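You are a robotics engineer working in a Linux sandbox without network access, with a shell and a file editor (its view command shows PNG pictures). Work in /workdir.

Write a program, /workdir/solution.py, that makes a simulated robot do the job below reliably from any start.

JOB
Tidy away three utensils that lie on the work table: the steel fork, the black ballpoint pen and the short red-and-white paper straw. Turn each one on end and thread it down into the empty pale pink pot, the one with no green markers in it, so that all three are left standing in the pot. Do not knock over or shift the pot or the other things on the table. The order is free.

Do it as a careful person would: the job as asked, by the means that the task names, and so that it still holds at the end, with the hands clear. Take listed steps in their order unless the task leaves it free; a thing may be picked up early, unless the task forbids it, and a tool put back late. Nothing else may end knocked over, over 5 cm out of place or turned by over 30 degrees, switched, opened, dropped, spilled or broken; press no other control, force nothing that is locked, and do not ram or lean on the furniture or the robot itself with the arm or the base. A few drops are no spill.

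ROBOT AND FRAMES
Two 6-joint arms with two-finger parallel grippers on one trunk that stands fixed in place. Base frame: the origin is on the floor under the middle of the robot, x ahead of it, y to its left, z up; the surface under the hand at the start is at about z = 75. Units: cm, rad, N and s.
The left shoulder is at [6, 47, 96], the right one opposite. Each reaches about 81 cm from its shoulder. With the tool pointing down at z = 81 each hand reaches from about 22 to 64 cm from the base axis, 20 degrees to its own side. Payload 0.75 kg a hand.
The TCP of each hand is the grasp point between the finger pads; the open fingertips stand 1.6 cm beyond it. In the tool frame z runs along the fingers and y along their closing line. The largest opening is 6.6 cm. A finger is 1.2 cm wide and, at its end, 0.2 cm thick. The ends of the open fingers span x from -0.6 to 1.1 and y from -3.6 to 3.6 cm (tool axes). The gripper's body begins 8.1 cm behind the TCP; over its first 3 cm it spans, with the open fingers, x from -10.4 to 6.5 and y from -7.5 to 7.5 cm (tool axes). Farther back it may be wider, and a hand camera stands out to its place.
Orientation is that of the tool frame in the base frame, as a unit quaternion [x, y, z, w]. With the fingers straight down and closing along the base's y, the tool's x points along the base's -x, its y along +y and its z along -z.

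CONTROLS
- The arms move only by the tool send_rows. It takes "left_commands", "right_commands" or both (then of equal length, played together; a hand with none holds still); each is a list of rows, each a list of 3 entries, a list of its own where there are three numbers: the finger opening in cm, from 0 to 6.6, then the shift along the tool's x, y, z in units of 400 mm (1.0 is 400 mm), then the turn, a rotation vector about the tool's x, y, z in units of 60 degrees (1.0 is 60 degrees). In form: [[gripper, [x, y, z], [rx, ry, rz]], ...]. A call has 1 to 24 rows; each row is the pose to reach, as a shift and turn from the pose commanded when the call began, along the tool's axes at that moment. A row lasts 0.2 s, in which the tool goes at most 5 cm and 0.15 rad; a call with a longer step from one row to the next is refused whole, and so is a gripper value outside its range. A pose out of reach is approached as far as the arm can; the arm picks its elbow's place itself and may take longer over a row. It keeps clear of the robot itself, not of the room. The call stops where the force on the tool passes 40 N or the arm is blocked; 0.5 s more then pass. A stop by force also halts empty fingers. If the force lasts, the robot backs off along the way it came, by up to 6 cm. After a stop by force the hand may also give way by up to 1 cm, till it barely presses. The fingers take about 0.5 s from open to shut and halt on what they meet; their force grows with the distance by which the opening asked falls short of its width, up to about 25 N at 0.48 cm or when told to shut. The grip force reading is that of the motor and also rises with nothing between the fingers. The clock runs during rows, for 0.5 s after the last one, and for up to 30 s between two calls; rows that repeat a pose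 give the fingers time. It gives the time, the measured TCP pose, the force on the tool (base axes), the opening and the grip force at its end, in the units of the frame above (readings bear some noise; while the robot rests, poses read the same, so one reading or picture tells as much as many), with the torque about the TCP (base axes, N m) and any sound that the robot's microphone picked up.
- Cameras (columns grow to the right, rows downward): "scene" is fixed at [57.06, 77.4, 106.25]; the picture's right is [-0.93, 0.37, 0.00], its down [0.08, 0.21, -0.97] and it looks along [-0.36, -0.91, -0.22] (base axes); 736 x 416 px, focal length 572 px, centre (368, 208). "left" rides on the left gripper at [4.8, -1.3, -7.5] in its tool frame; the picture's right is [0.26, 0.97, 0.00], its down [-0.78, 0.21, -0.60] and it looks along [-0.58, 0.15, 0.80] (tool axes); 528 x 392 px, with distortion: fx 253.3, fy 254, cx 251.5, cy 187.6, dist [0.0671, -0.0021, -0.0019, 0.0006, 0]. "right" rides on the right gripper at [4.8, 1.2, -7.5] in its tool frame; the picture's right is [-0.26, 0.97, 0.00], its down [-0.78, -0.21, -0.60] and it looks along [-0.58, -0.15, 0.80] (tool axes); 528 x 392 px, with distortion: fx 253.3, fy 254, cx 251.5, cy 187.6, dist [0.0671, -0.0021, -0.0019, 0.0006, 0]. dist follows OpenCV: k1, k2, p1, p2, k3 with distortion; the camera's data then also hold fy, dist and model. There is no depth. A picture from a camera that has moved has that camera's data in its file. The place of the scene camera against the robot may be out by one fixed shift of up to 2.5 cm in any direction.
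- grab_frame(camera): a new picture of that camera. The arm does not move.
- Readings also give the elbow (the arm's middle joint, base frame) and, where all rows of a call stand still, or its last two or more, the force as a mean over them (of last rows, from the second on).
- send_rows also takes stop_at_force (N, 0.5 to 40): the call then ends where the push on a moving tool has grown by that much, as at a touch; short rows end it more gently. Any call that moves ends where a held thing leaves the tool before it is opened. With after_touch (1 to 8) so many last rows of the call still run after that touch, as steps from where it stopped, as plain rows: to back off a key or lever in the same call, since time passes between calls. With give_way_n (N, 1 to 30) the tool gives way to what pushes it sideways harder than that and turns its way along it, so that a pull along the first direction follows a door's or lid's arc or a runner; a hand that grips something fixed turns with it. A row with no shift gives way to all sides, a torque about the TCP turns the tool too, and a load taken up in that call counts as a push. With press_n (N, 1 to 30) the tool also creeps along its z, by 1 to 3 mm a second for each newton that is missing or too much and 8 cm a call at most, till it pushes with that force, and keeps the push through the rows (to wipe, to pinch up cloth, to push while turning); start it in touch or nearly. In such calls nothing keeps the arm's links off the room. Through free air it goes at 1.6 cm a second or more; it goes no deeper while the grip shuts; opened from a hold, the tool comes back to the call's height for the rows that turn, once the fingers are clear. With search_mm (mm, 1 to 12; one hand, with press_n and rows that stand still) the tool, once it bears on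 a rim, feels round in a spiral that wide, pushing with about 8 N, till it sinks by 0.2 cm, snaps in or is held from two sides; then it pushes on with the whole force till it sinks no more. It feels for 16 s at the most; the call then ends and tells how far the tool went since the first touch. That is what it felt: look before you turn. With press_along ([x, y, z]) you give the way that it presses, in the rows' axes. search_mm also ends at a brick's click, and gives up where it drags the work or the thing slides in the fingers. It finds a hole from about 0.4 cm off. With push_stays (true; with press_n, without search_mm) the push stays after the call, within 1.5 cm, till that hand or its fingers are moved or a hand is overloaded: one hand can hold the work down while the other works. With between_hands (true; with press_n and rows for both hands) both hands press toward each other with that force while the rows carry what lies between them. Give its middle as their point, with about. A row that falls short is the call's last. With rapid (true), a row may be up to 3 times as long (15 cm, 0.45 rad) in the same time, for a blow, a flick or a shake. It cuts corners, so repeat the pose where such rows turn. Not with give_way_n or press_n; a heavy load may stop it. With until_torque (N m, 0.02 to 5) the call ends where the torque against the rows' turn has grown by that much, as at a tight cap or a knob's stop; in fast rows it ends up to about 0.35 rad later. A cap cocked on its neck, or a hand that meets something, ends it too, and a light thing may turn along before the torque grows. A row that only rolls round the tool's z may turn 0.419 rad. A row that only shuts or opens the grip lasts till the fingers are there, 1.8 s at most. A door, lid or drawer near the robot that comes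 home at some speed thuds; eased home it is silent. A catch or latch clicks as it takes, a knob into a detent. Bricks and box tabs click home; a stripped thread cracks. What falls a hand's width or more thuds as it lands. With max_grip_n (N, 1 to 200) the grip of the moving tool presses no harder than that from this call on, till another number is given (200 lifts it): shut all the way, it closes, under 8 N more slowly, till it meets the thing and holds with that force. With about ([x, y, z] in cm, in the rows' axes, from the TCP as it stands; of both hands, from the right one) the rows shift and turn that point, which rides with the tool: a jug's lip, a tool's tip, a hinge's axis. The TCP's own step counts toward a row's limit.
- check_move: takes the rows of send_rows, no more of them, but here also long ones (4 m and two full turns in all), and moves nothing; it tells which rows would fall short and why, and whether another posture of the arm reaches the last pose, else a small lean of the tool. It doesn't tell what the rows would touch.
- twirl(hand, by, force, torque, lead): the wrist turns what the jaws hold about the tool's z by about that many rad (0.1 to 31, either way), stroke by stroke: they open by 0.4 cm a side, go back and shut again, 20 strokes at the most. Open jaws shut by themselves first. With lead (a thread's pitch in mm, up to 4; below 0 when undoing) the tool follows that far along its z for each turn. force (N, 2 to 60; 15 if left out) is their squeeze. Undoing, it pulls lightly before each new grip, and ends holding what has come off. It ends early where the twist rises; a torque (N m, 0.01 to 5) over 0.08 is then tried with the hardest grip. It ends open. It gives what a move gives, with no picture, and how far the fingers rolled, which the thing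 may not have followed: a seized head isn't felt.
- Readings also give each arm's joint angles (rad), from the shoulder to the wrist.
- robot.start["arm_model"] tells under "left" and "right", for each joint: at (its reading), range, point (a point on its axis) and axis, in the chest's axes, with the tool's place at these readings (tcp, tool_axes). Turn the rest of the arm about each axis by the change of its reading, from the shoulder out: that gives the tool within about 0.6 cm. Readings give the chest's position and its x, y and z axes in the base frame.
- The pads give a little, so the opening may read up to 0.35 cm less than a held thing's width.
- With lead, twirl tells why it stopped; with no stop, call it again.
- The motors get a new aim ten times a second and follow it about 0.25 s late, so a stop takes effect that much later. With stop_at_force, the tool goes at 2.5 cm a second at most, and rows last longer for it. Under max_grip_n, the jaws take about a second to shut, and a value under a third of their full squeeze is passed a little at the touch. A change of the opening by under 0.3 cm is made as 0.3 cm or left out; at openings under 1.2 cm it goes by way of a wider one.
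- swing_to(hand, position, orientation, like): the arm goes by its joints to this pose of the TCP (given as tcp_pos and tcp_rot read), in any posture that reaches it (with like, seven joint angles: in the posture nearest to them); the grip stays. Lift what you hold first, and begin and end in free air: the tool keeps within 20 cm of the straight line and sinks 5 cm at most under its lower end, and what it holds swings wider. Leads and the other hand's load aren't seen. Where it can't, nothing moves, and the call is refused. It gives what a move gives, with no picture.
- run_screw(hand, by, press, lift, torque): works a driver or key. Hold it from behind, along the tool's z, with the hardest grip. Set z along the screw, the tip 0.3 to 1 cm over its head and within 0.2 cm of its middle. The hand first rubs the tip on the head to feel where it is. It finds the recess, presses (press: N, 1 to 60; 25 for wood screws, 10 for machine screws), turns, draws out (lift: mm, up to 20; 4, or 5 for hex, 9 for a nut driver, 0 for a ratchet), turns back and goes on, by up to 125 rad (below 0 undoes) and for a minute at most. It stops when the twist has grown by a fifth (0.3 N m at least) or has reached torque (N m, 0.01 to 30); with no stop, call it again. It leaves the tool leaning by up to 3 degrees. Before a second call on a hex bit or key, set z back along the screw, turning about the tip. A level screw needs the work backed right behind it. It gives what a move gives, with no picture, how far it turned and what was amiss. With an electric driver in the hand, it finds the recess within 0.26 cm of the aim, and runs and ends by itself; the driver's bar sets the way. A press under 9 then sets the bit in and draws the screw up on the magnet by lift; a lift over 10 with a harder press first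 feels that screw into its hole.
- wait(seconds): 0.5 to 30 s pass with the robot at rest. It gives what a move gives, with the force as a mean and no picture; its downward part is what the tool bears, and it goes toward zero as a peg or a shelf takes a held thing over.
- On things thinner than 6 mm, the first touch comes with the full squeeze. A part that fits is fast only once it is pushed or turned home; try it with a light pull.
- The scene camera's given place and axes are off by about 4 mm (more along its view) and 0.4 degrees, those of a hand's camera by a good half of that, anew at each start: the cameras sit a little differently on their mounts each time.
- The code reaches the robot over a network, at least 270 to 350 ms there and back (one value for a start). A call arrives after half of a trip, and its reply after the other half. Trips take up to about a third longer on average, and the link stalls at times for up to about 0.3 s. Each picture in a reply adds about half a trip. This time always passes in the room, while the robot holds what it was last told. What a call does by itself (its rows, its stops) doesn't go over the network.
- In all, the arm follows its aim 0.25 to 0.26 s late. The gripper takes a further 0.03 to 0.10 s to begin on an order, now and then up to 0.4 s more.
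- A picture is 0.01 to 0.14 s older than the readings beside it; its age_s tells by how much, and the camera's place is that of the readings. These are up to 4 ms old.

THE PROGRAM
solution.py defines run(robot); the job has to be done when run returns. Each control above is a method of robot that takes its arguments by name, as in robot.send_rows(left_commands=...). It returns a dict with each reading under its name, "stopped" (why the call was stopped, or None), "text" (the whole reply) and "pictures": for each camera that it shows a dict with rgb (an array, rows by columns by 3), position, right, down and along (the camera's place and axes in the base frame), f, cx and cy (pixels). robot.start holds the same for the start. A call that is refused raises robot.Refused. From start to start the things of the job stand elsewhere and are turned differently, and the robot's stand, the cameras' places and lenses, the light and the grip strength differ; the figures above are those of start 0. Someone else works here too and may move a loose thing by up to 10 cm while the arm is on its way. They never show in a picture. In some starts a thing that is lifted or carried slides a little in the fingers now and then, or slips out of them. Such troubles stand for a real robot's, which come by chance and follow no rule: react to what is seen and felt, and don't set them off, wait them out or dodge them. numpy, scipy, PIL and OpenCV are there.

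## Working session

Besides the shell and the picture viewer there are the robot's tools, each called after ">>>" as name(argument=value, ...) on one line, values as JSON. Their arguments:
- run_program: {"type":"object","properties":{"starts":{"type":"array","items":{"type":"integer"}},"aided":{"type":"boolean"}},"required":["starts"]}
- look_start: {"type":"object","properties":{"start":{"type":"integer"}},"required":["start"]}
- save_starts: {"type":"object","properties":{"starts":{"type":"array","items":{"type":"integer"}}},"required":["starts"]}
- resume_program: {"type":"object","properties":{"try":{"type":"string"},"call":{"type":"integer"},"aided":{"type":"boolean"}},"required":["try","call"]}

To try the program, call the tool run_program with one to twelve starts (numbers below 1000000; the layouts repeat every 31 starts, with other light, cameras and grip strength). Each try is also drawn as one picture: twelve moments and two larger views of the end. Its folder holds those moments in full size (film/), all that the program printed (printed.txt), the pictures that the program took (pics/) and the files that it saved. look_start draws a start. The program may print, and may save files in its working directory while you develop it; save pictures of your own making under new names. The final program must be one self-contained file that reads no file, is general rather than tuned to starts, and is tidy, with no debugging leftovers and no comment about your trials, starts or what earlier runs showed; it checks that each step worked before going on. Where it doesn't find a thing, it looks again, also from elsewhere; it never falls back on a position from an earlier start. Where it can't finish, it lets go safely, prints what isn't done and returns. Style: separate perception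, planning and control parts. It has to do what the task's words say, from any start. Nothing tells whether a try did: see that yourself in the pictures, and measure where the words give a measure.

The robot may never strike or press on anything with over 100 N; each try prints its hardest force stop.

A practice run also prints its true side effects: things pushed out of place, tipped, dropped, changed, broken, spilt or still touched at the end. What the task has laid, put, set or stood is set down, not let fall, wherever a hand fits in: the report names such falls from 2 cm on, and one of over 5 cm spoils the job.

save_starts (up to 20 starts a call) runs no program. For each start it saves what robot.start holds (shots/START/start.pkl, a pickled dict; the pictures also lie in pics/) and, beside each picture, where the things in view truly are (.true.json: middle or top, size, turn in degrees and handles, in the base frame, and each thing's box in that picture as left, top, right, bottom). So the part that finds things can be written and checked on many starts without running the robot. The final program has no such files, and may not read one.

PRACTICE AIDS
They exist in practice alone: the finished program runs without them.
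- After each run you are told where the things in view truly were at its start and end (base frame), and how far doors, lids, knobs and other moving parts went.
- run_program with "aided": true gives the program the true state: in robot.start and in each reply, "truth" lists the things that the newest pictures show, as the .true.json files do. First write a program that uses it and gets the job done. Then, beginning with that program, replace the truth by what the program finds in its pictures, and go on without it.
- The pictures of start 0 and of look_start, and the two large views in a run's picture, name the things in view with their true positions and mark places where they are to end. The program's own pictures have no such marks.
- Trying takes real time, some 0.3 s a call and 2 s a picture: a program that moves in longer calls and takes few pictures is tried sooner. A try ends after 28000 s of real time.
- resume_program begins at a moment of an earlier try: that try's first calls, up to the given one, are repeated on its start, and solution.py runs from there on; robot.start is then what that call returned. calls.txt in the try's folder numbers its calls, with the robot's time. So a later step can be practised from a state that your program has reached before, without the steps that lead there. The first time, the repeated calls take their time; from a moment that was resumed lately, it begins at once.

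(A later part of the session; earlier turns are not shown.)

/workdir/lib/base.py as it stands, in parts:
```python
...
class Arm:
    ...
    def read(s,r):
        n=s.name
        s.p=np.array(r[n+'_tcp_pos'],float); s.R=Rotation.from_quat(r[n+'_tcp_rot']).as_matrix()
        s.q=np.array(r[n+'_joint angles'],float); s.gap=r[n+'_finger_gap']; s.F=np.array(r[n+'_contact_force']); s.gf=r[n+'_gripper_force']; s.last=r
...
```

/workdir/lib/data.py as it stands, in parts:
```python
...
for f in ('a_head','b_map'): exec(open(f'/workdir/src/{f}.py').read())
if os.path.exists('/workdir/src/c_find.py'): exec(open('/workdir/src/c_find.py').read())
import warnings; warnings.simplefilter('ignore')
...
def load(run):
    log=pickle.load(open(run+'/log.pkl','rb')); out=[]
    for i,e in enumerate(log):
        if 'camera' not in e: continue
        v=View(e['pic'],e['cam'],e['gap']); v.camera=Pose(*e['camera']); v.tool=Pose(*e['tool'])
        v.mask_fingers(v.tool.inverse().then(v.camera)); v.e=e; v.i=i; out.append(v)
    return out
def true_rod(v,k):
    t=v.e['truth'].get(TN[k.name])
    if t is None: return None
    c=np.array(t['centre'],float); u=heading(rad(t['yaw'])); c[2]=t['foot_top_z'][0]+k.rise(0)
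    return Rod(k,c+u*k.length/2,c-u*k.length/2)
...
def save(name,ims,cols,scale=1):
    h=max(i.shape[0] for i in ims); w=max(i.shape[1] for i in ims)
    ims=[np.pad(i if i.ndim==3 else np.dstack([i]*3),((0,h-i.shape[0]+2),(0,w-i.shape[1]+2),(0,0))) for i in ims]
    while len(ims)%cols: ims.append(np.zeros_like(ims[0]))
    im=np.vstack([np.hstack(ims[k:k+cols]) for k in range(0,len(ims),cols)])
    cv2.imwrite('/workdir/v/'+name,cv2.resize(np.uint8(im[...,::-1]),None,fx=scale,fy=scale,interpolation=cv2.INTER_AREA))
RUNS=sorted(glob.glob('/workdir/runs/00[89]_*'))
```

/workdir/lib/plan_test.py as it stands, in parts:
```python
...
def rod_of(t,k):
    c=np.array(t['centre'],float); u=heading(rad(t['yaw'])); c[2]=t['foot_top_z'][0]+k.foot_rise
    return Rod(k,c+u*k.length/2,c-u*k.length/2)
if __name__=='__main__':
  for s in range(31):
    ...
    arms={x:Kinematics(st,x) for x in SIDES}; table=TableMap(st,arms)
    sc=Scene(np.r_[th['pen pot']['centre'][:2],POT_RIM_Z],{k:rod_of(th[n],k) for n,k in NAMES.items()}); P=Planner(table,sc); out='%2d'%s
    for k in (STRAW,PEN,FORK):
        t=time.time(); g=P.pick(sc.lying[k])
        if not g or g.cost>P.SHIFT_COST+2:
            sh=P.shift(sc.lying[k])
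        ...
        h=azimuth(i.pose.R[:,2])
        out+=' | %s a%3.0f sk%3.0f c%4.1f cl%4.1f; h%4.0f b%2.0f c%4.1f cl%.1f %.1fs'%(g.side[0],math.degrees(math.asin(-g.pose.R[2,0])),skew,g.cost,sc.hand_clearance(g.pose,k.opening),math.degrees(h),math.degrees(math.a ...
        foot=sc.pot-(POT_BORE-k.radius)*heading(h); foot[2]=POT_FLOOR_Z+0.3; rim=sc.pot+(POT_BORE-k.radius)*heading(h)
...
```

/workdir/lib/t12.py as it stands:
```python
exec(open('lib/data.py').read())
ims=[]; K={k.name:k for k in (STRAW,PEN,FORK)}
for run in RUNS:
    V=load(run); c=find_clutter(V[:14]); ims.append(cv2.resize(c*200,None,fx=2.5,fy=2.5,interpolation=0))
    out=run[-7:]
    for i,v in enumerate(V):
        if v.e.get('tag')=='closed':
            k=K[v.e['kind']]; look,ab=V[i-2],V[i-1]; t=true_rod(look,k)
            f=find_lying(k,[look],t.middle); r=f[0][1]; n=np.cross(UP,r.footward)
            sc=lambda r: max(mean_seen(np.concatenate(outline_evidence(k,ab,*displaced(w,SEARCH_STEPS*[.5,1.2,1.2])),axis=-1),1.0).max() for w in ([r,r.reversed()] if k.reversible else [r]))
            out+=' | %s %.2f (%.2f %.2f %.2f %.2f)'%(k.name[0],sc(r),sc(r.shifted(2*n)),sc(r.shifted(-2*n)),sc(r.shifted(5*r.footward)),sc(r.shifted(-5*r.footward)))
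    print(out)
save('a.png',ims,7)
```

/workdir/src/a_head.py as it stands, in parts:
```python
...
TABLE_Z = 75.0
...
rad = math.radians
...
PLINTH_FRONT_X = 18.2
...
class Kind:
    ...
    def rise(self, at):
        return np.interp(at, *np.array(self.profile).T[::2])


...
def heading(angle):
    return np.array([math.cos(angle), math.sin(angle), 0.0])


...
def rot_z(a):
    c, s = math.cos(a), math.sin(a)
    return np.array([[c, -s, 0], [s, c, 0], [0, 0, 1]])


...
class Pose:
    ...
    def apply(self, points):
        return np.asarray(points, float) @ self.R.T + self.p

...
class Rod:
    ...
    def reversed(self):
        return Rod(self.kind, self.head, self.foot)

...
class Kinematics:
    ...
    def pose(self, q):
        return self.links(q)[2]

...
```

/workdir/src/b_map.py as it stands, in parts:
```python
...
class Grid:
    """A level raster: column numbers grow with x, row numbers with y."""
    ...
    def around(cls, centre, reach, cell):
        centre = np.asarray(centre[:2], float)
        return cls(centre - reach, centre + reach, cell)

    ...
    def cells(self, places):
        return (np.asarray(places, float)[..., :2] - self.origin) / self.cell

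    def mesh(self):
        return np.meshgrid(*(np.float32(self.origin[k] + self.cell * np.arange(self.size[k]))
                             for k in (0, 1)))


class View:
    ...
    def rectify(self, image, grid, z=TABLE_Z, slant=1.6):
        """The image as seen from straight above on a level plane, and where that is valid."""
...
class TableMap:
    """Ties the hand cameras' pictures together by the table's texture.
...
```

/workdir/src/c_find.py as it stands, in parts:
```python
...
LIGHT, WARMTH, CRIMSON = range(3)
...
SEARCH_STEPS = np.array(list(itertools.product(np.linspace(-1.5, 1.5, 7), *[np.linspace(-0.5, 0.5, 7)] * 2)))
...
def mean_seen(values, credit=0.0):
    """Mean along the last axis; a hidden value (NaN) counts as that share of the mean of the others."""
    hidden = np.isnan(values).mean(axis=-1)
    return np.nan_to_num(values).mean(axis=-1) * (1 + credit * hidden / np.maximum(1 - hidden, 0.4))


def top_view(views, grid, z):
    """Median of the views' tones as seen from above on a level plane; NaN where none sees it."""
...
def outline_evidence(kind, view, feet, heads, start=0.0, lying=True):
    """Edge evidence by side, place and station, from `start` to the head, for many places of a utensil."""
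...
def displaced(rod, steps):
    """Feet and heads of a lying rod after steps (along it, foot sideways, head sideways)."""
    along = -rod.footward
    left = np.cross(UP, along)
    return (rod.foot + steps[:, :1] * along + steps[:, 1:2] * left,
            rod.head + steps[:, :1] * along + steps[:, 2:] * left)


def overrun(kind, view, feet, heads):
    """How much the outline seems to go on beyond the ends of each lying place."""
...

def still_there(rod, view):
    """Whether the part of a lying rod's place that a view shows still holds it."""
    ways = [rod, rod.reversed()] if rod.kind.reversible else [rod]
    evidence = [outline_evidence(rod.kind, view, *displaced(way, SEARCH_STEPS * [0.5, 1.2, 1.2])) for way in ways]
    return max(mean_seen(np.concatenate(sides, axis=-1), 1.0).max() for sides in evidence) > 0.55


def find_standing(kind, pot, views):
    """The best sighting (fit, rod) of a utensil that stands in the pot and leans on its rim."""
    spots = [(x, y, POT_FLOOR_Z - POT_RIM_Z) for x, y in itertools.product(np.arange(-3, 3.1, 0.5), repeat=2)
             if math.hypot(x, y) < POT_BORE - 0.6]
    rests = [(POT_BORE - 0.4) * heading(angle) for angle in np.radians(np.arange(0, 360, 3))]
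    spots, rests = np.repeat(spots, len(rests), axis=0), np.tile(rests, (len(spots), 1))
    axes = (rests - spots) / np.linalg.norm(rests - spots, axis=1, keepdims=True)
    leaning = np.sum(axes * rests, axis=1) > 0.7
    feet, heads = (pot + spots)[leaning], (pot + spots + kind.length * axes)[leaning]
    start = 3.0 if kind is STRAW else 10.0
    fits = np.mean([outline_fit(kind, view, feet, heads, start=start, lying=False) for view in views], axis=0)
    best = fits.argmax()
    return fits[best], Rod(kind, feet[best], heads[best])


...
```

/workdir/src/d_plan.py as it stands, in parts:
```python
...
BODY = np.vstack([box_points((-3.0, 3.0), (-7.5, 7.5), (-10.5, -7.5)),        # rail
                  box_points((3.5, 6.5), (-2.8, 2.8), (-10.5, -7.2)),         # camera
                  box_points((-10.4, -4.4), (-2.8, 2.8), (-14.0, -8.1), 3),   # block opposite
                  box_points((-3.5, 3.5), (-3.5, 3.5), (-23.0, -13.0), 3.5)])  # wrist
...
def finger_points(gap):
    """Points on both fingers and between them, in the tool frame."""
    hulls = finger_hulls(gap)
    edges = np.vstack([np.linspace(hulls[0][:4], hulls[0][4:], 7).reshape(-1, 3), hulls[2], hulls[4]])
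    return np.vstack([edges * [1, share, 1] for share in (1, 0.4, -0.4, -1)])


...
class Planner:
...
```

View /workdir/v/a.png

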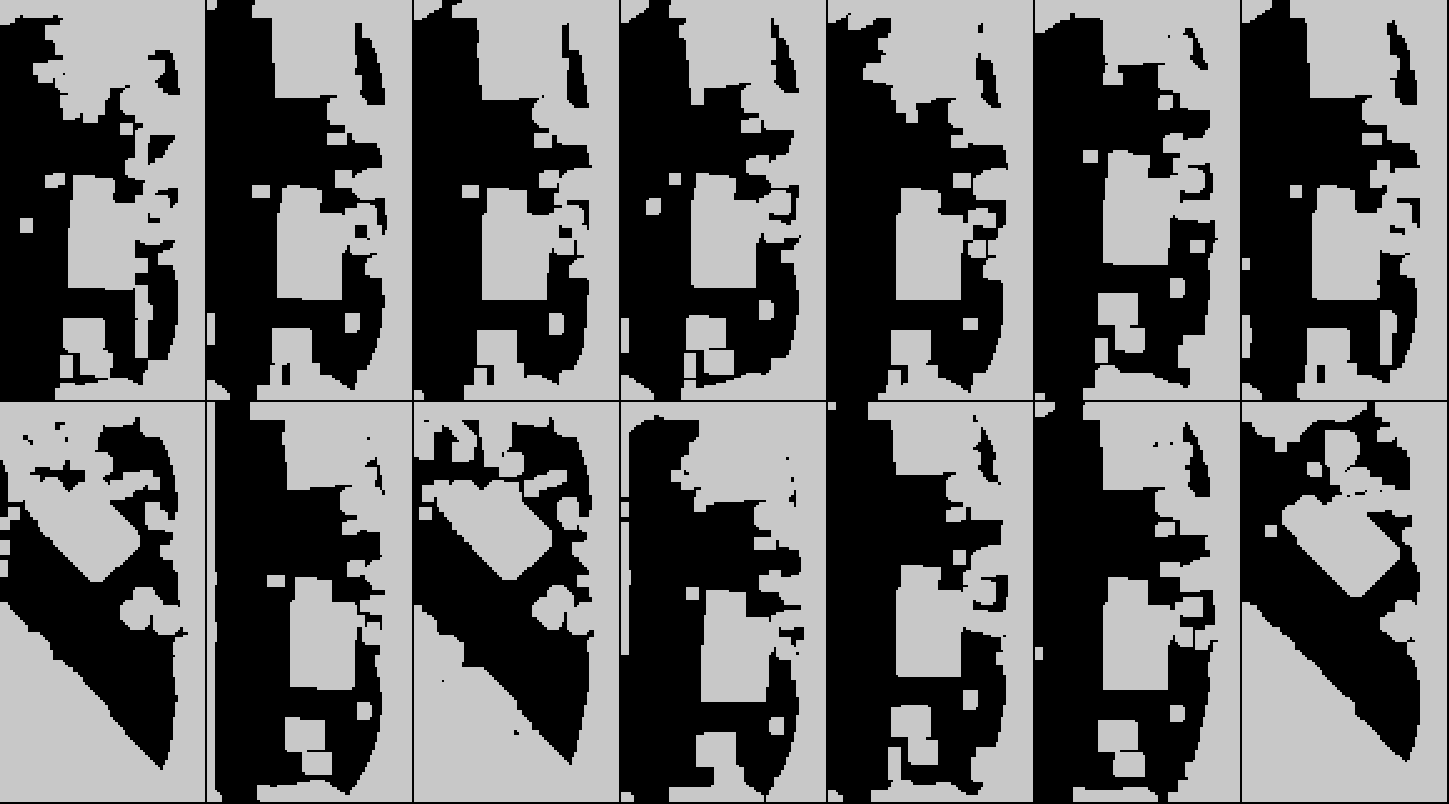

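```bash
cd /workdir; python - <<'E'
s=open('src/c_find.py').read()
a=s.index('def still_there('); b=s.index('def find_standing(')
s=s[:a]+'''def presence(rod, view):
    """How well the part of a lying rod's place that a view shows still holds it."""
    fits = []
    for way in [rod, rod.reversed()][:1 + rod.kind.reversible]:
        feet, heads = displaced(way, SEARCH_STEPS * [0.5, 1.2, 1.2])
        thirds = outline_evidence(rod.kind, view, feet, heads).reshape(2, len(feet), 3, -1)
        thirds = np.concatenate(thirds, axis=-1)
        worst = np.where(np.isnan(thirds).mean(axis=-1) < 0.6, mean_seen(thirds, 1.0), 1.0).min(axis=-1)
        whole = mean_seen(thirds.reshape(len(feet), -1), 1.0)
        fits.append(np.minimum(worst, whole) - overrun(rod.kind, view, feet, heads))
    return np.max(fits)


'''+s[b:]
open('src/c_find.py','w').write(s)
s=open('lib/t12.py').read()
a=s.index("            sc=lambda"); b=s.index("            out+=' | %s")
s=s[:a]+"            sc=lambda r: presence(r,ab)\n"+s[b:]
open('lib/t12.py','w').write(s)
s=open('lib/plan_test.py').read()
s=s.replace("k.foot_rise","k.rise(0)").replace("g.cost>P.SHIFT_COST+2","g.cost>P.SHIFT_COST+4")
s=s.replace("P=Planner(table,sc);","P=Planner(table,sc); sc.clutter=clutter(th);")
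s=s.replace("if __name__","""def clutter(th):
    x,y=TableMap.AREA.mesh(); c=np.zeros(x.shape,np.uint8)
    for n in ('metal sheet','record card','ink pad'):
        if n in th:
            t=th[n]; u=heading(rad(t['yaw'])); dx,dy=x-t['centre'][0],y-t['centre'][1]
            c|=(abs(dx*u[0]+dy*u[1])<t['size'][0]/2+1)&(abs(dy*u[0]-dx*u[1])<t['size'][1]/2+1)
    return c
def tall(th,pose):
    pts=pose.apply(np.vstack([BODY,finger_points(4.0)])); d=99
    for n in ('jigger','mixing glass','spray bottle'):
        if n in th:
            t=th[n]; d=min(d,np.hypot(np.maximum(np.hypot(*(pts-t['centre'])[:,:2].T)-t['size'][0]/2,0),np.maximum(pts[:,2]-t['foot_top_z'][1],0)).min())
    return d
if __name__""")
s=s.replace("' | %s a%3.0f sk%3.0f c%4.1f cl%4.1f; h%4.0f b%2.0f c%4.1f cl%.1f %.1fs'","' | %s a%2.0f sk%3.0f c%4.1f cl%3.1f; h%4.0f b%2.0f c%3.1f cl%.1f T%2.0f'").replace("time.time()-t)","min(tall(th,g.pose),tall(th,i.pose)))")
open('lib/plan_test.py','w').write(s)
E
python lib/t12.py; python lib/plan_test.py
```

```text
_start0 | s 0.69 (0.00 0.00 0.62 0.11) | p 0.92 (0.01 0.02 0.97 0.38) | f 0.83 (0.46 0.08 0.37 0.55)
_start3 | s 1.12 (0.00 0.00 0.00 0.84) | p 1.00 (0.01 0.05 0.63 1.00) | f 0.80 (0.24 0.25 0.52 0.47) | f 0.96 (0.41 0.15 0.08 0.43)
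start32 | s 1.10 (0.00 0.00 0.00 1.00) | p 0.84 (0.01 0.19 0.26 0.68) | f 0.80 (0.48 0.12 0.40 0.64)
start35 | s 1.00 (0.00 0.00 0.62 0.09) | p 1.00 (0.01 0.01 1.00 0.98) | f 0.79 (0.42 0.12 0.40 0.51) | f 0.80 (0.46 0.15 0.50 0.32)
start36 | s 1.00 (0.00 0.00 0.89 0.22) | p 0.99 (0.00 0.08 0.75 1.00) | f 0.84 (0.25 0.32 0.34 0.51)
start37 | s 0.91 (0.00 0.00 0.03 0.69) | p 1.00 (0.01 0.01 1.00 0.83) | f 0.74 (0.19 0.12 0.45 0.64)
start38 | s 1.14 (0.00 0.00 0.79 0.00) | p 0.83 (0.02 0.12 0.39 1.00) | f 0.80 (0.20 0.42 0.37 0.59)
start41 | s 1.14 (0.00 0.00 0.79 0.00) | p 0.96 (0.05 0.01 0.09 1.00) | f 0.84 (0.22 0.39 0.30 0.28) | f 0.77 (0.36 0.13 0.29 0.64)
start47 | s 0.76 (0.00 0.00 0.69 0.01) | p 0.98 (0.00 0.02 0.08 0.74) | f 0.83 (0.27 0.25 0.52 0.49) | f 0.94 (0.40 0.12 0.06 0.33)
start48 | s 1.10 (0.00 0.00 0.91 0.00) | p 1.00 (0.01 0.02 1.00 0.70) | f 0.87 (0.15 0.25 0.44 0.23) | f 0.75 (0.41 0.21 0.26 0.53) | f 0.80 (0.40 0.44 0.20 0.59) | f 0.76 (0.49 0.31 0.18 0.72) | f 0.27 (0.22 0.34 0.08 0.18)
start51 | s 1.01 (0.00 0.00 0.00 0.77) | s 0.89 (0.00 0.00 0.95 0.07) | p 0.94 (0.01 0.01 0.08 0.99) | f 0.80 (0.28 0.28 0.33 0.56)
start56 | s 1.20 (0.00 0.00 1.00 0.00) | p 0.98 (0.03 0.01 0.91 0.44) | f 0.79 (0.40 0.19 0.49 0.66)
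start57 | s 0.83 (0.00 0.00 0.76 0.00) | p 0.98 (0.03 0.00 0.97 0.08) | f 0.76 (0.50 0.11 0.38 0.64)
start61 | s 1.17 (0.00 0.00 0.97 0.00) | p 0.89 (0.03 0.05 0.95 0.31) | f 0.87 (0.26 0.06 0.29 0.35)
 0 | l a40 sk-10 c 2.6 cl3.3; h  -0 b40 c0.5 cl1.4 T15 | l a40 sk -0 c 3.4 cl3.1; h  30 b40 c3.2 cl1.3 T28 | r a35 sk  0 c 9.0 cl4.0; h  45 b40 c9.0 cl0.9 T17
 1 | l a35 sk -0 c 3.9 cl4.2; h  -0 b39 c0.7 cl1.2 T17 | l a35 sk  0 c 3.7 cl4.0; h  30 b45 c3.3 cl1.3 T28 | l a40 sk  0 c10.4 cl2.9; h  15 b35 c8.5 cl0.6 T36
 2 | l a35 sk -0 c 3.8 cl4.2; h  -0 b39 c0.7 cl1.2 T16 | l a40 sk  0 c 3.6 cl3.1; h  30 b40 c3.2 cl1.3 T35 | r a30 sk  0 c12.7 cl4.8; h  90 b45 c12.6 cl0.9 T16
 3 | l a25 sk  0 c 5.6 cl2.3; h  -0 b49 c1.8 cl1.0 T99 | l a35 sk-10 c 6.2 cl4.0; h -30 b45 c3.5 cl1.3 T99 | SHIFT r (28.7<99.0) [-12.  -8.] cl0.6 | l a40 sk  0 c 9.0 cl3.1; h -15 b35 c8.5 cl0.6 T99
 4 | l a35 sk-30 c11.3 cl4.2; h  -0 b39 c0.7 cl1.2 T 1 | l a35 sk-10 c 4.8 cl4.0; h  -0 b45 c4.1 cl0.8 T32 | r a35 sk  0 c 7.6 cl4.0; h  30 b40 c7.5 cl1.1 T35
 5 | l a25 sk-20 c11.0 cl1.6; h  -0 b49 c1.8 cl1.0 T12 | l a35 sk 10 c 5.0 cl3.5; h  30 b45 c3.3 cl1.3 T28 | l a40 sk  0 c10.1 cl3.1; h  15 b35 c8.5 cl0.6 T19
 6 | l a35 sk 10 c 3.2 cl4.2; h -15 b39 c0.7 cl1.2 T19 | l a40 sk 10 c 6.6 cl2.2; h -45 b40 c3.4 cl1.3 T28 | r a35 sk  0 c 8.8 cl4.0; h -15 b40 c8.8 cl1.1 T17
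 7 | l a30 sk -0 c 4.5 cl5.0; h  -0 b44 c0.7 cl1.2 T13 | l a40 sk-10 c 5.4 cl2.4; h  30 b40 c3.2 cl1.3 T32 | l a40 sk  0 c10.2 cl3.1; h  15 b35 c8.5 cl0.6 T19
 8 | r a35 sk  0 c 7.6 cl4.2; h  -0 b39 c0.7 cl1.2 T 7 | l a30 sk  0 c 7.6 cl4.8; h  15 b44 c6.4 cl0.8 T19 | r a35 sk  0 c10.6 cl4.0; h 120 b40 c10.5 cl1.1 T17
 9 | l a35 sk  0 c 4.7 cl4.2; h  -0 b39 c0.7 cl1.2 T 7 | l a40 sk-10 c 4.4 cl2.9; h -30 b40 c3.2 cl1.3 T30 | r a35 sk  0 c 8.8 cl4.0; h  15 b40 c8.8 cl0.9 T17
10 | r a40 sk -0 c 3.2 cl3.3; h  -0 b40 c0.5 cl1.4 T 0 | r a40 sk -0 c 3.4 cl3.1; h -30 b40 c3.2 cl1.3 T32 | SHIFT r (19.8<35.9) [ 8. 24.] cl3.4 | r a40 sk -0 c 8.7 cl3.2; h -15 b35 c8.5 cl0.6 T30
11 | l a30 sk  0 c 4.5 cl5.0; h  -0 b44 c0.7 cl1.2 T10 | l a40 sk-10 c 4.3 cl3.1; h  30 b40 c3.2 cl1.3 T35 | r a35 sk  0 c 9.4 cl4.0; h  45 b40 c9.3 cl0.9 T17
12 | l a30 sk  0 c 4.7 cl5.0; h  30 b44 c1.0 cl1.2 T11 | l a40 sk  0 c 3.4 cl3.1; h  -0 b40 c3.0 cl1.3 T26 | r a35 sk  0 c 8.9 cl4.0; h  30 b40 c8.9 cl1.1 T17
13 | l a40 sk  0 c 2.7 cl3.3; h  -0 b40 c0.5 cl1.4 T16 | l a40 sk -0 c 3.4 cl3.1; h -30 b40 c3.2 cl1.3 T28 | r a40 sk  0 c 9.9 cl3.1; h  90 b35 c9.7 cl1.2 T19
14 | l a35 sk  0 c 4.6 cl4.2; h  -0 b39 c0.7 cl1.2 T18 | l a40 sk  0 c 3.4 cl3.1; h  30 b40 c3.2 cl1.3 T35 | r a40 sk  0 c12.0 cl3.1; h  90 b35 c11.7 cl1.0 T19
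15 | l a30 sk 10 c 5.4 cl5.0; h  -0 b44 c0.7 cl1.2 T10 | l a35 sk  0 c 3.6 cl4.0; h  30 b45 c3.3 cl1.3 T23 | l a40 sk  0 c10.2 cl3.1; h  15 b35 c8.5 cl0.6 T19
16 | l a35 sk  0 c 4.7 cl4.2; h  -0 b39 c0.7 cl1.2 T16 | l a35 sk -0 c 3.6 cl4.0; h -15 b45 c3.6 cl1.3 T28 | r a35 sk 10 c17.6 cl1.1; h  30 b40 c8.9 cl0.9 T18
17 | r a40 sk -0 c 0.6 cl3.3; h  -0 b40 c0.5 cl1.4 T 6 | r a25 sk 10 c 7.5 cl3.0; h -30 b49 c5.4 cl1.1 T28 | SHIFT r (20.1<36.2) [  8. -20.] cl3.4 | r a35 sk  0 c 9.0 cl4.1; h  -0 b40 c8.7 cl1.1 T 2
18 | l a35 sk -0 c 0.7 cl4.2; h  -0 b39 c0.7 cl1.2 T99 | l a40 sk  0 c 3.4 cl3.1; h  30 b40 c3.2 cl1.3 T99 | r a35 sk  0 c11.7 cl4.0; h  90 b40 c11.7 cl1.0 T99
19 | l a35 sk  0 c 4.4 cl4.2; h  -0 b39 c0.7 cl1.2 T14 | l a40 sk 10 c 6.7 cl3.1; h  30 b40 c3.2 cl1.3 T24 | r a35 sk  0 c 9.7 cl4.0; h  30 b40 c9.7 cl1.1 T17
20 | SHIFT l (15.6<16.8) [-20.  20.] cl2.8 | l a40 sk  0 c 0.6 cl3.2; h  -0 b40 c0.5 cl1.4 T33 | l a35 sk -0 c 4.1 cl4.0; h  30 b45 c3.4 cl1.3 T29 | l a40 sk-10 c13.1 cl2.9; h  15 b35 c8.5 cl0.6 T32
21 | l a35 sk 10 c 5.3 cl4.2; h  -0 b39 c0.7 cl1.2 T10 | l a35 sk  0 c 4.3 cl4.0; h  -0 b45 c4.1 cl0.8 T19 | r a35 sk  0 c 7.6 cl4.0; h  30 b40 c7.5 cl1.1 T17
22 | l a30 sk  0 c 4.5 cl5.0; h  -0 b44 c0.7 cl1.2 T15 | l a35 sk-10 c 4.6 cl4.0; h  30 b45 c3.3 cl1.3 T29 | r a30 sk  0 c12.3 cl4.8; h  90 b45 c12.2 cl0.9 T16
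23 | l a35 sk -0 c 4.7 cl4.2; h  -0 b39 c0.7 cl1.2 T10 | l a40 sk-10 c 4.7 cl3.0; h -30 b40 c3.2 cl1.3 T32 | r a35 sk  0 c 8.7 cl3.5; h  15 b40 c8.7 cl0.9 T17
24 | l a35 sk -0 c 4.8 cl4.2; h -15 b39 c0.7 cl1.2 T99 | l a40 sk  0 c 3.7 cl3.1; h -45 b40 c3.4 cl1.3 T99 | r a40 sk 10 c11.7 cl2.7; h -15 b35 c8.6 cl1.2 T99
25 | r a35 sk -0 c 6.5 cl4.2; h  -0 b39 c0.7 cl1.2 T 8 | l a35 sk -0 c 3.3 cl4.0; h -30 b45 c3.3 cl1.3 T31 | r a30 sk  0 c13.0 cl1.6; h  15 b45 c8.8 cl0.9 T16
26 | l a40 sk  0 c 0.6 cl3.3; h  -0 b40 c0.5 cl1.4 T99 | l a40 sk -0 c 3.4 cl3.1; h -30 b40 c3.2 cl1.3 T99 | r a35 sk  0 c11.3 cl4.0; h  90 b40 c11.3 cl1.1 T99
27 | l a30 sk -0 c 4.5 cl5.0; h  -0 b44 c0.7 cl1.2 T18 | l a35 sk  0 c 3.3 cl4.0; h  30 b45 c3.3 cl1.3 T34 | r a25 sk  0 c14.1 cl5.6; h  90 b50 c13.8 cl0.9 T15
28 | l a35 sk-10 c 5.3 cl4.2; h  -0 b39 c0.7 cl1.2 T99 | l a40 sk -0 c 4.4 cl3.1; h  30 b40 c3.2 cl1.3 T99 | r a25 sk  0 c14.0 cl5.6; h  90 b50 c13.7 cl0.9 T99
29 | l a35 sk  0 c 4.1 cl4.2; h  -0 b39 c0.7 cl1.2 T13 | l a35 sk  0 c 3.7 cl4.0; h -15 b45 c3.6 cl1.3 T20 | r a30 sk  0 c11.6 cl2.1; h  30 b45 c9.1 cl0.9 T34
30 | r a35 sk-10 c 4.2 cl4.2; h  -0 b39 c0.7 cl1.2 T 0 | l a40 sk 10 c 4.9 cl2.6; h -30 b40 c3.2 cl1.3 T40 | r a35 sk  0 c 8.7 cl3.4; h  15 b40 c8.7 cl0.9 T17
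```

```bash
cd /workdir; cat > lib/t13.py <<'E'
exec(open('lib/data.py').read())
import json
def truth(s):
    th={}
    for c in ['scene','left','right']:
        for t in json.load(open(f'shots/{s}/pics/000_{c}.true.json'))['things']: th.setdefault(t['name'],t)
    return th
ims=[]
for run in [RUNS[k] for k in (3,7,13)]:
    s=int(run.split('start')[1])%31; th=truth(s); print(s,{k:(t.get('centre'),t.get('yaw'),t.get('foot_top_z')) for k,t in th.items() if k in('jigger','mixing glass','spray bottle','paper straw','fork')})
    V=load(run)[:14]; c=np.array(th['jigger']['centre']); G=Grid.around(c,20,0.15); row=[]
    for v in V:
        im,ok=v.rectify(v.rgb,G,75,slant=2.2); im[~ok]=0
        if ok[110:156,110:156].mean()>0.6: row.append(im); print(v.i,v.camera.p-c,end=' ')
    print()
    ims+=(row+[np.zeros((5,5,3),np.uint8)]*6)[:6]
save('a.png',ims,6)
E
python lib/t13.py
```

```text
4 {'fork': ([45.1, -8.5, 75.8], 0.0, [75.0, 76.5]), 'paper straw': ([60.4, 12.4, 75.6], 64.0, [75.2, 76.0]), 'mixing glass': ([74.1, 24.6, 83.2], -90.0, [75.0, 91.4])}Traceback (most recent call last):
  File "/workdir/lib/t13.py", line 11, in <module>
    V=load(run)[:14]; c=np.array(th['jigger']['centre']); G=Grid.around(c,20,0.15); row=[]
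                                 ~~^^^^^^^^^^
KeyError: 'jigger'
```

View /workdir/v/a.png

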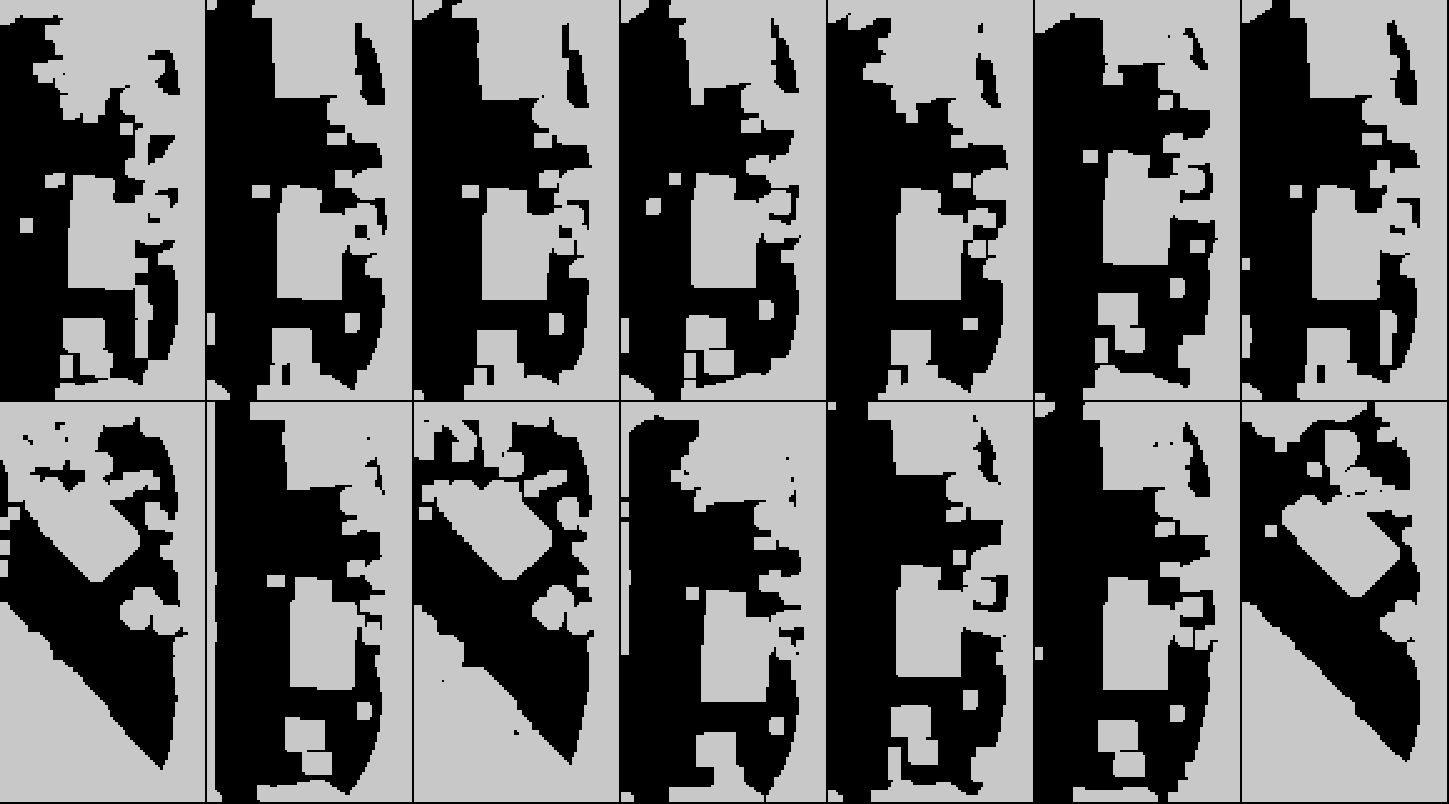

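```bash
cd /workdir; cat >> lib/data.py <<'E'
import json
def start_truth(s):
    th={}
    for c in ['scene','left','right']:
        for t in json.load(open(f'/workdir/shots/{s%31}/pics/000_{c}.true.json'))['things']: th.setdefault(t['name'],t)
    return th
def talls(th):
    f=th['fork']; R=rot_z(rad(f['yaw']))[:2,:2]
    return {n:(R@(np.array(c)-[45.1,-8.5])+f['centre'][:2],r,h) for n,c,r,h in (('jigger',(67.3,-5.2),2.0,83.5),('glass',(74.1,24.6),4.25,91.4),('spray',(67.5,-29.4),1.6,85.6))}
E
cat > lib/t13.py <<'E'
exec(open('lib/data.py').read())
ims=[]
for run,n in [(RUNS[k],n) for k,n in ((3,'jigger'),(7,'jigger'),(13,'jigger'),(3,'glass'))]:
    th=start_truth(int(run.split('start')[1])); T=talls(th); print(T,th['paper straw']['centre'],th['paper straw']['yaw'],th.get('jigger',{}).get('centre'))
    V=load(run)[:14]; c=np.r_[T[n][0],75]; G=Grid.around(c,20,0.15); row=[]
    for v in V:
        im,ok=v.rectify(v.rgb,G,75,slant=2.2); im[~ok]=0
        if ok[110:156,110:156].mean()>0.6: row.append(im); print(v.i,np.round(v.camera.p-c),end=' ')
    print()
    ims+=(row+[np.zeros((5,5,3),np.uint8)]*6)[:6]
save('a.png',ims,6)
E
python lib/t13.py
```

```text
{'jigger': (array([67.3, -5.2]), 2.0, 83.5), 'glass': (array([74.1, 24.6]), 4.25, 91.4), 'spray': (array([ 67.5, -29.4]), 1.6, 85.6)} [60.4, 12.4, 75.6] 64.0 None
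2 [-39.   7.  36.] 3 [-29.  14.  32.] 4 [-23.  31.  33.] 9 [-38.   4.  37.] 10 [-29.  -3.  32.] 12 [-25. -26.  36.] 
{'jigger': (array([ 43.93, -51.26]), 2.0, 83.5), 'glass': (array([ 69.81, -35.  ]), 4.25, 91.4), 'spray': (array([ 26.96, -68.52]), 1.6, 85.6)} [50.9, -35.2, 75.6] -107.0 [43.9, -51.3, 79.3]
7 [-14.  11.  37.] 12 [-2. 20. 36.] 13 [ 1. 30. 33.] 
{'jigger': (array([ 51.03, -44.16]), 2.0, 83.5), 'glass': (array([ 76.91, -27.9 ]), 4.25, 91.4), 'spray': (array([ 34.06, -61.42]), 1.6, 85.6)} [57.1, -29.1, 75.6] -137.0 [50.9, -44.2, 79.3]
7 [-22.   3.  38.] 8 [-20.  23.  38.] 12 [-9. 13. 36.] 13 [-6. 23. 34.] 
{'jigger': (array([67.3, -5.2]), 2.0, 83.5), 'glass': (array([74.1, 24.6]), 4.25, 91.4), 'spray': (array([ 67.5, -29.4]), 1.6, 85.6)} [60.4, 12.4, 75.6] 64.0 None
0 [-44.  16.  37.] 1 [-44.  -4.  38.] 2 [-45. -23.  36.] 4 [-30.   1.  33.] 11 [-29. -50.  33.] 
```

View /workdir/v/a.png

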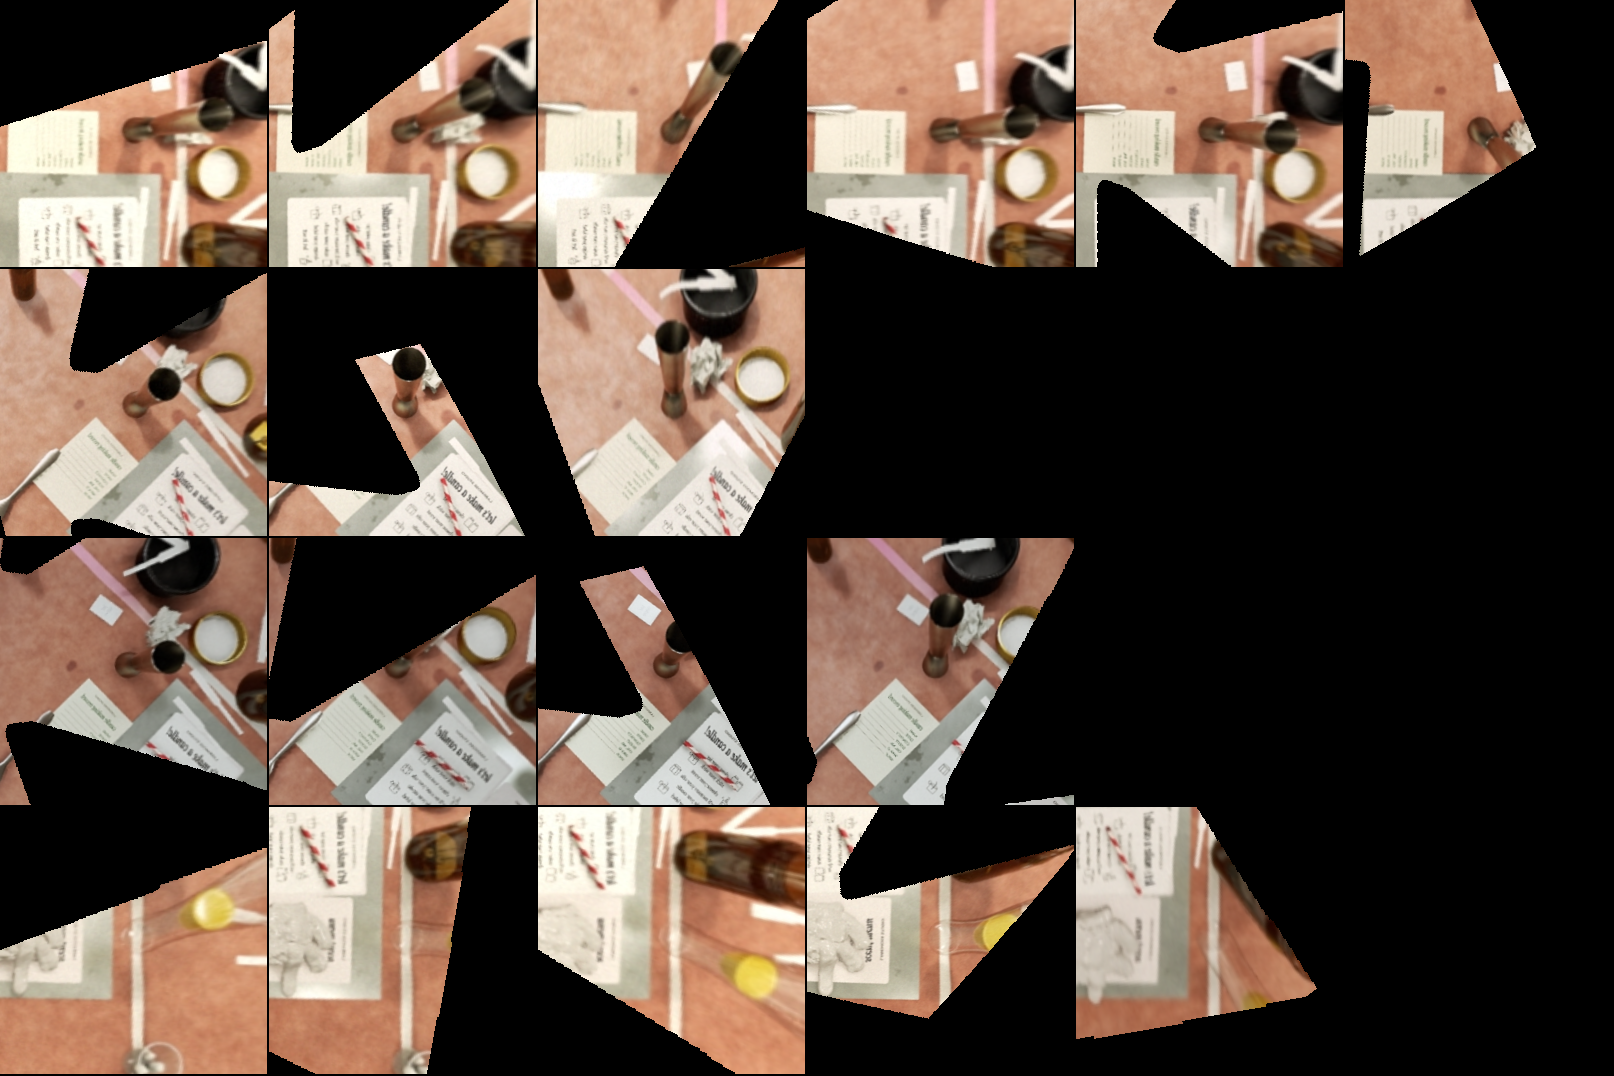

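```bash
cd /workdir; cat > lib/t14.py <<'E'
exec(open('lib/data.py').read())
ims=[]
G=Grid((PLINTH_FRONT_X,-80),(100,80),0.5)
for run in RUNS:
    V=load(run)[:14]; top=top_view(V,G,TABLE_Z+1.0); th=start_truth(int(run.split('start')[1]))
    warm = top[top[..., WARMTH] > np.nanmedian(top[..., WARMTH]) - 0.1]; step=top-np.median(warm,axis=0)
    dark=np.uint8(step[...,LIGHT]<-0.28)
    o=cv2.morphologyEx(dark,cv2.MORPH_OPEN,cv2.getStructuringElement(cv2.MORPH_ELLIPSE,(5,5)))
    im=np.dstack([o*255,dark*90,np.uint8(np.isnan(top[...,0]))*120]).astype(np.uint8)
    for n,(c,r,h) in talls(th).items(): cv2.circle(im,tuple(np.int32(G.cells(c))),int(r/0.5)+2,(255,255,255),1)
    cv2.circle(im,tuple(np.int32(G.cells(th['pen pot']['centre']))),8,(0,255,255),1)
    ims.append(im)
save('a.png',ims,7,1.35)
E
python lib/t14.py
```

```text
(no output)
```

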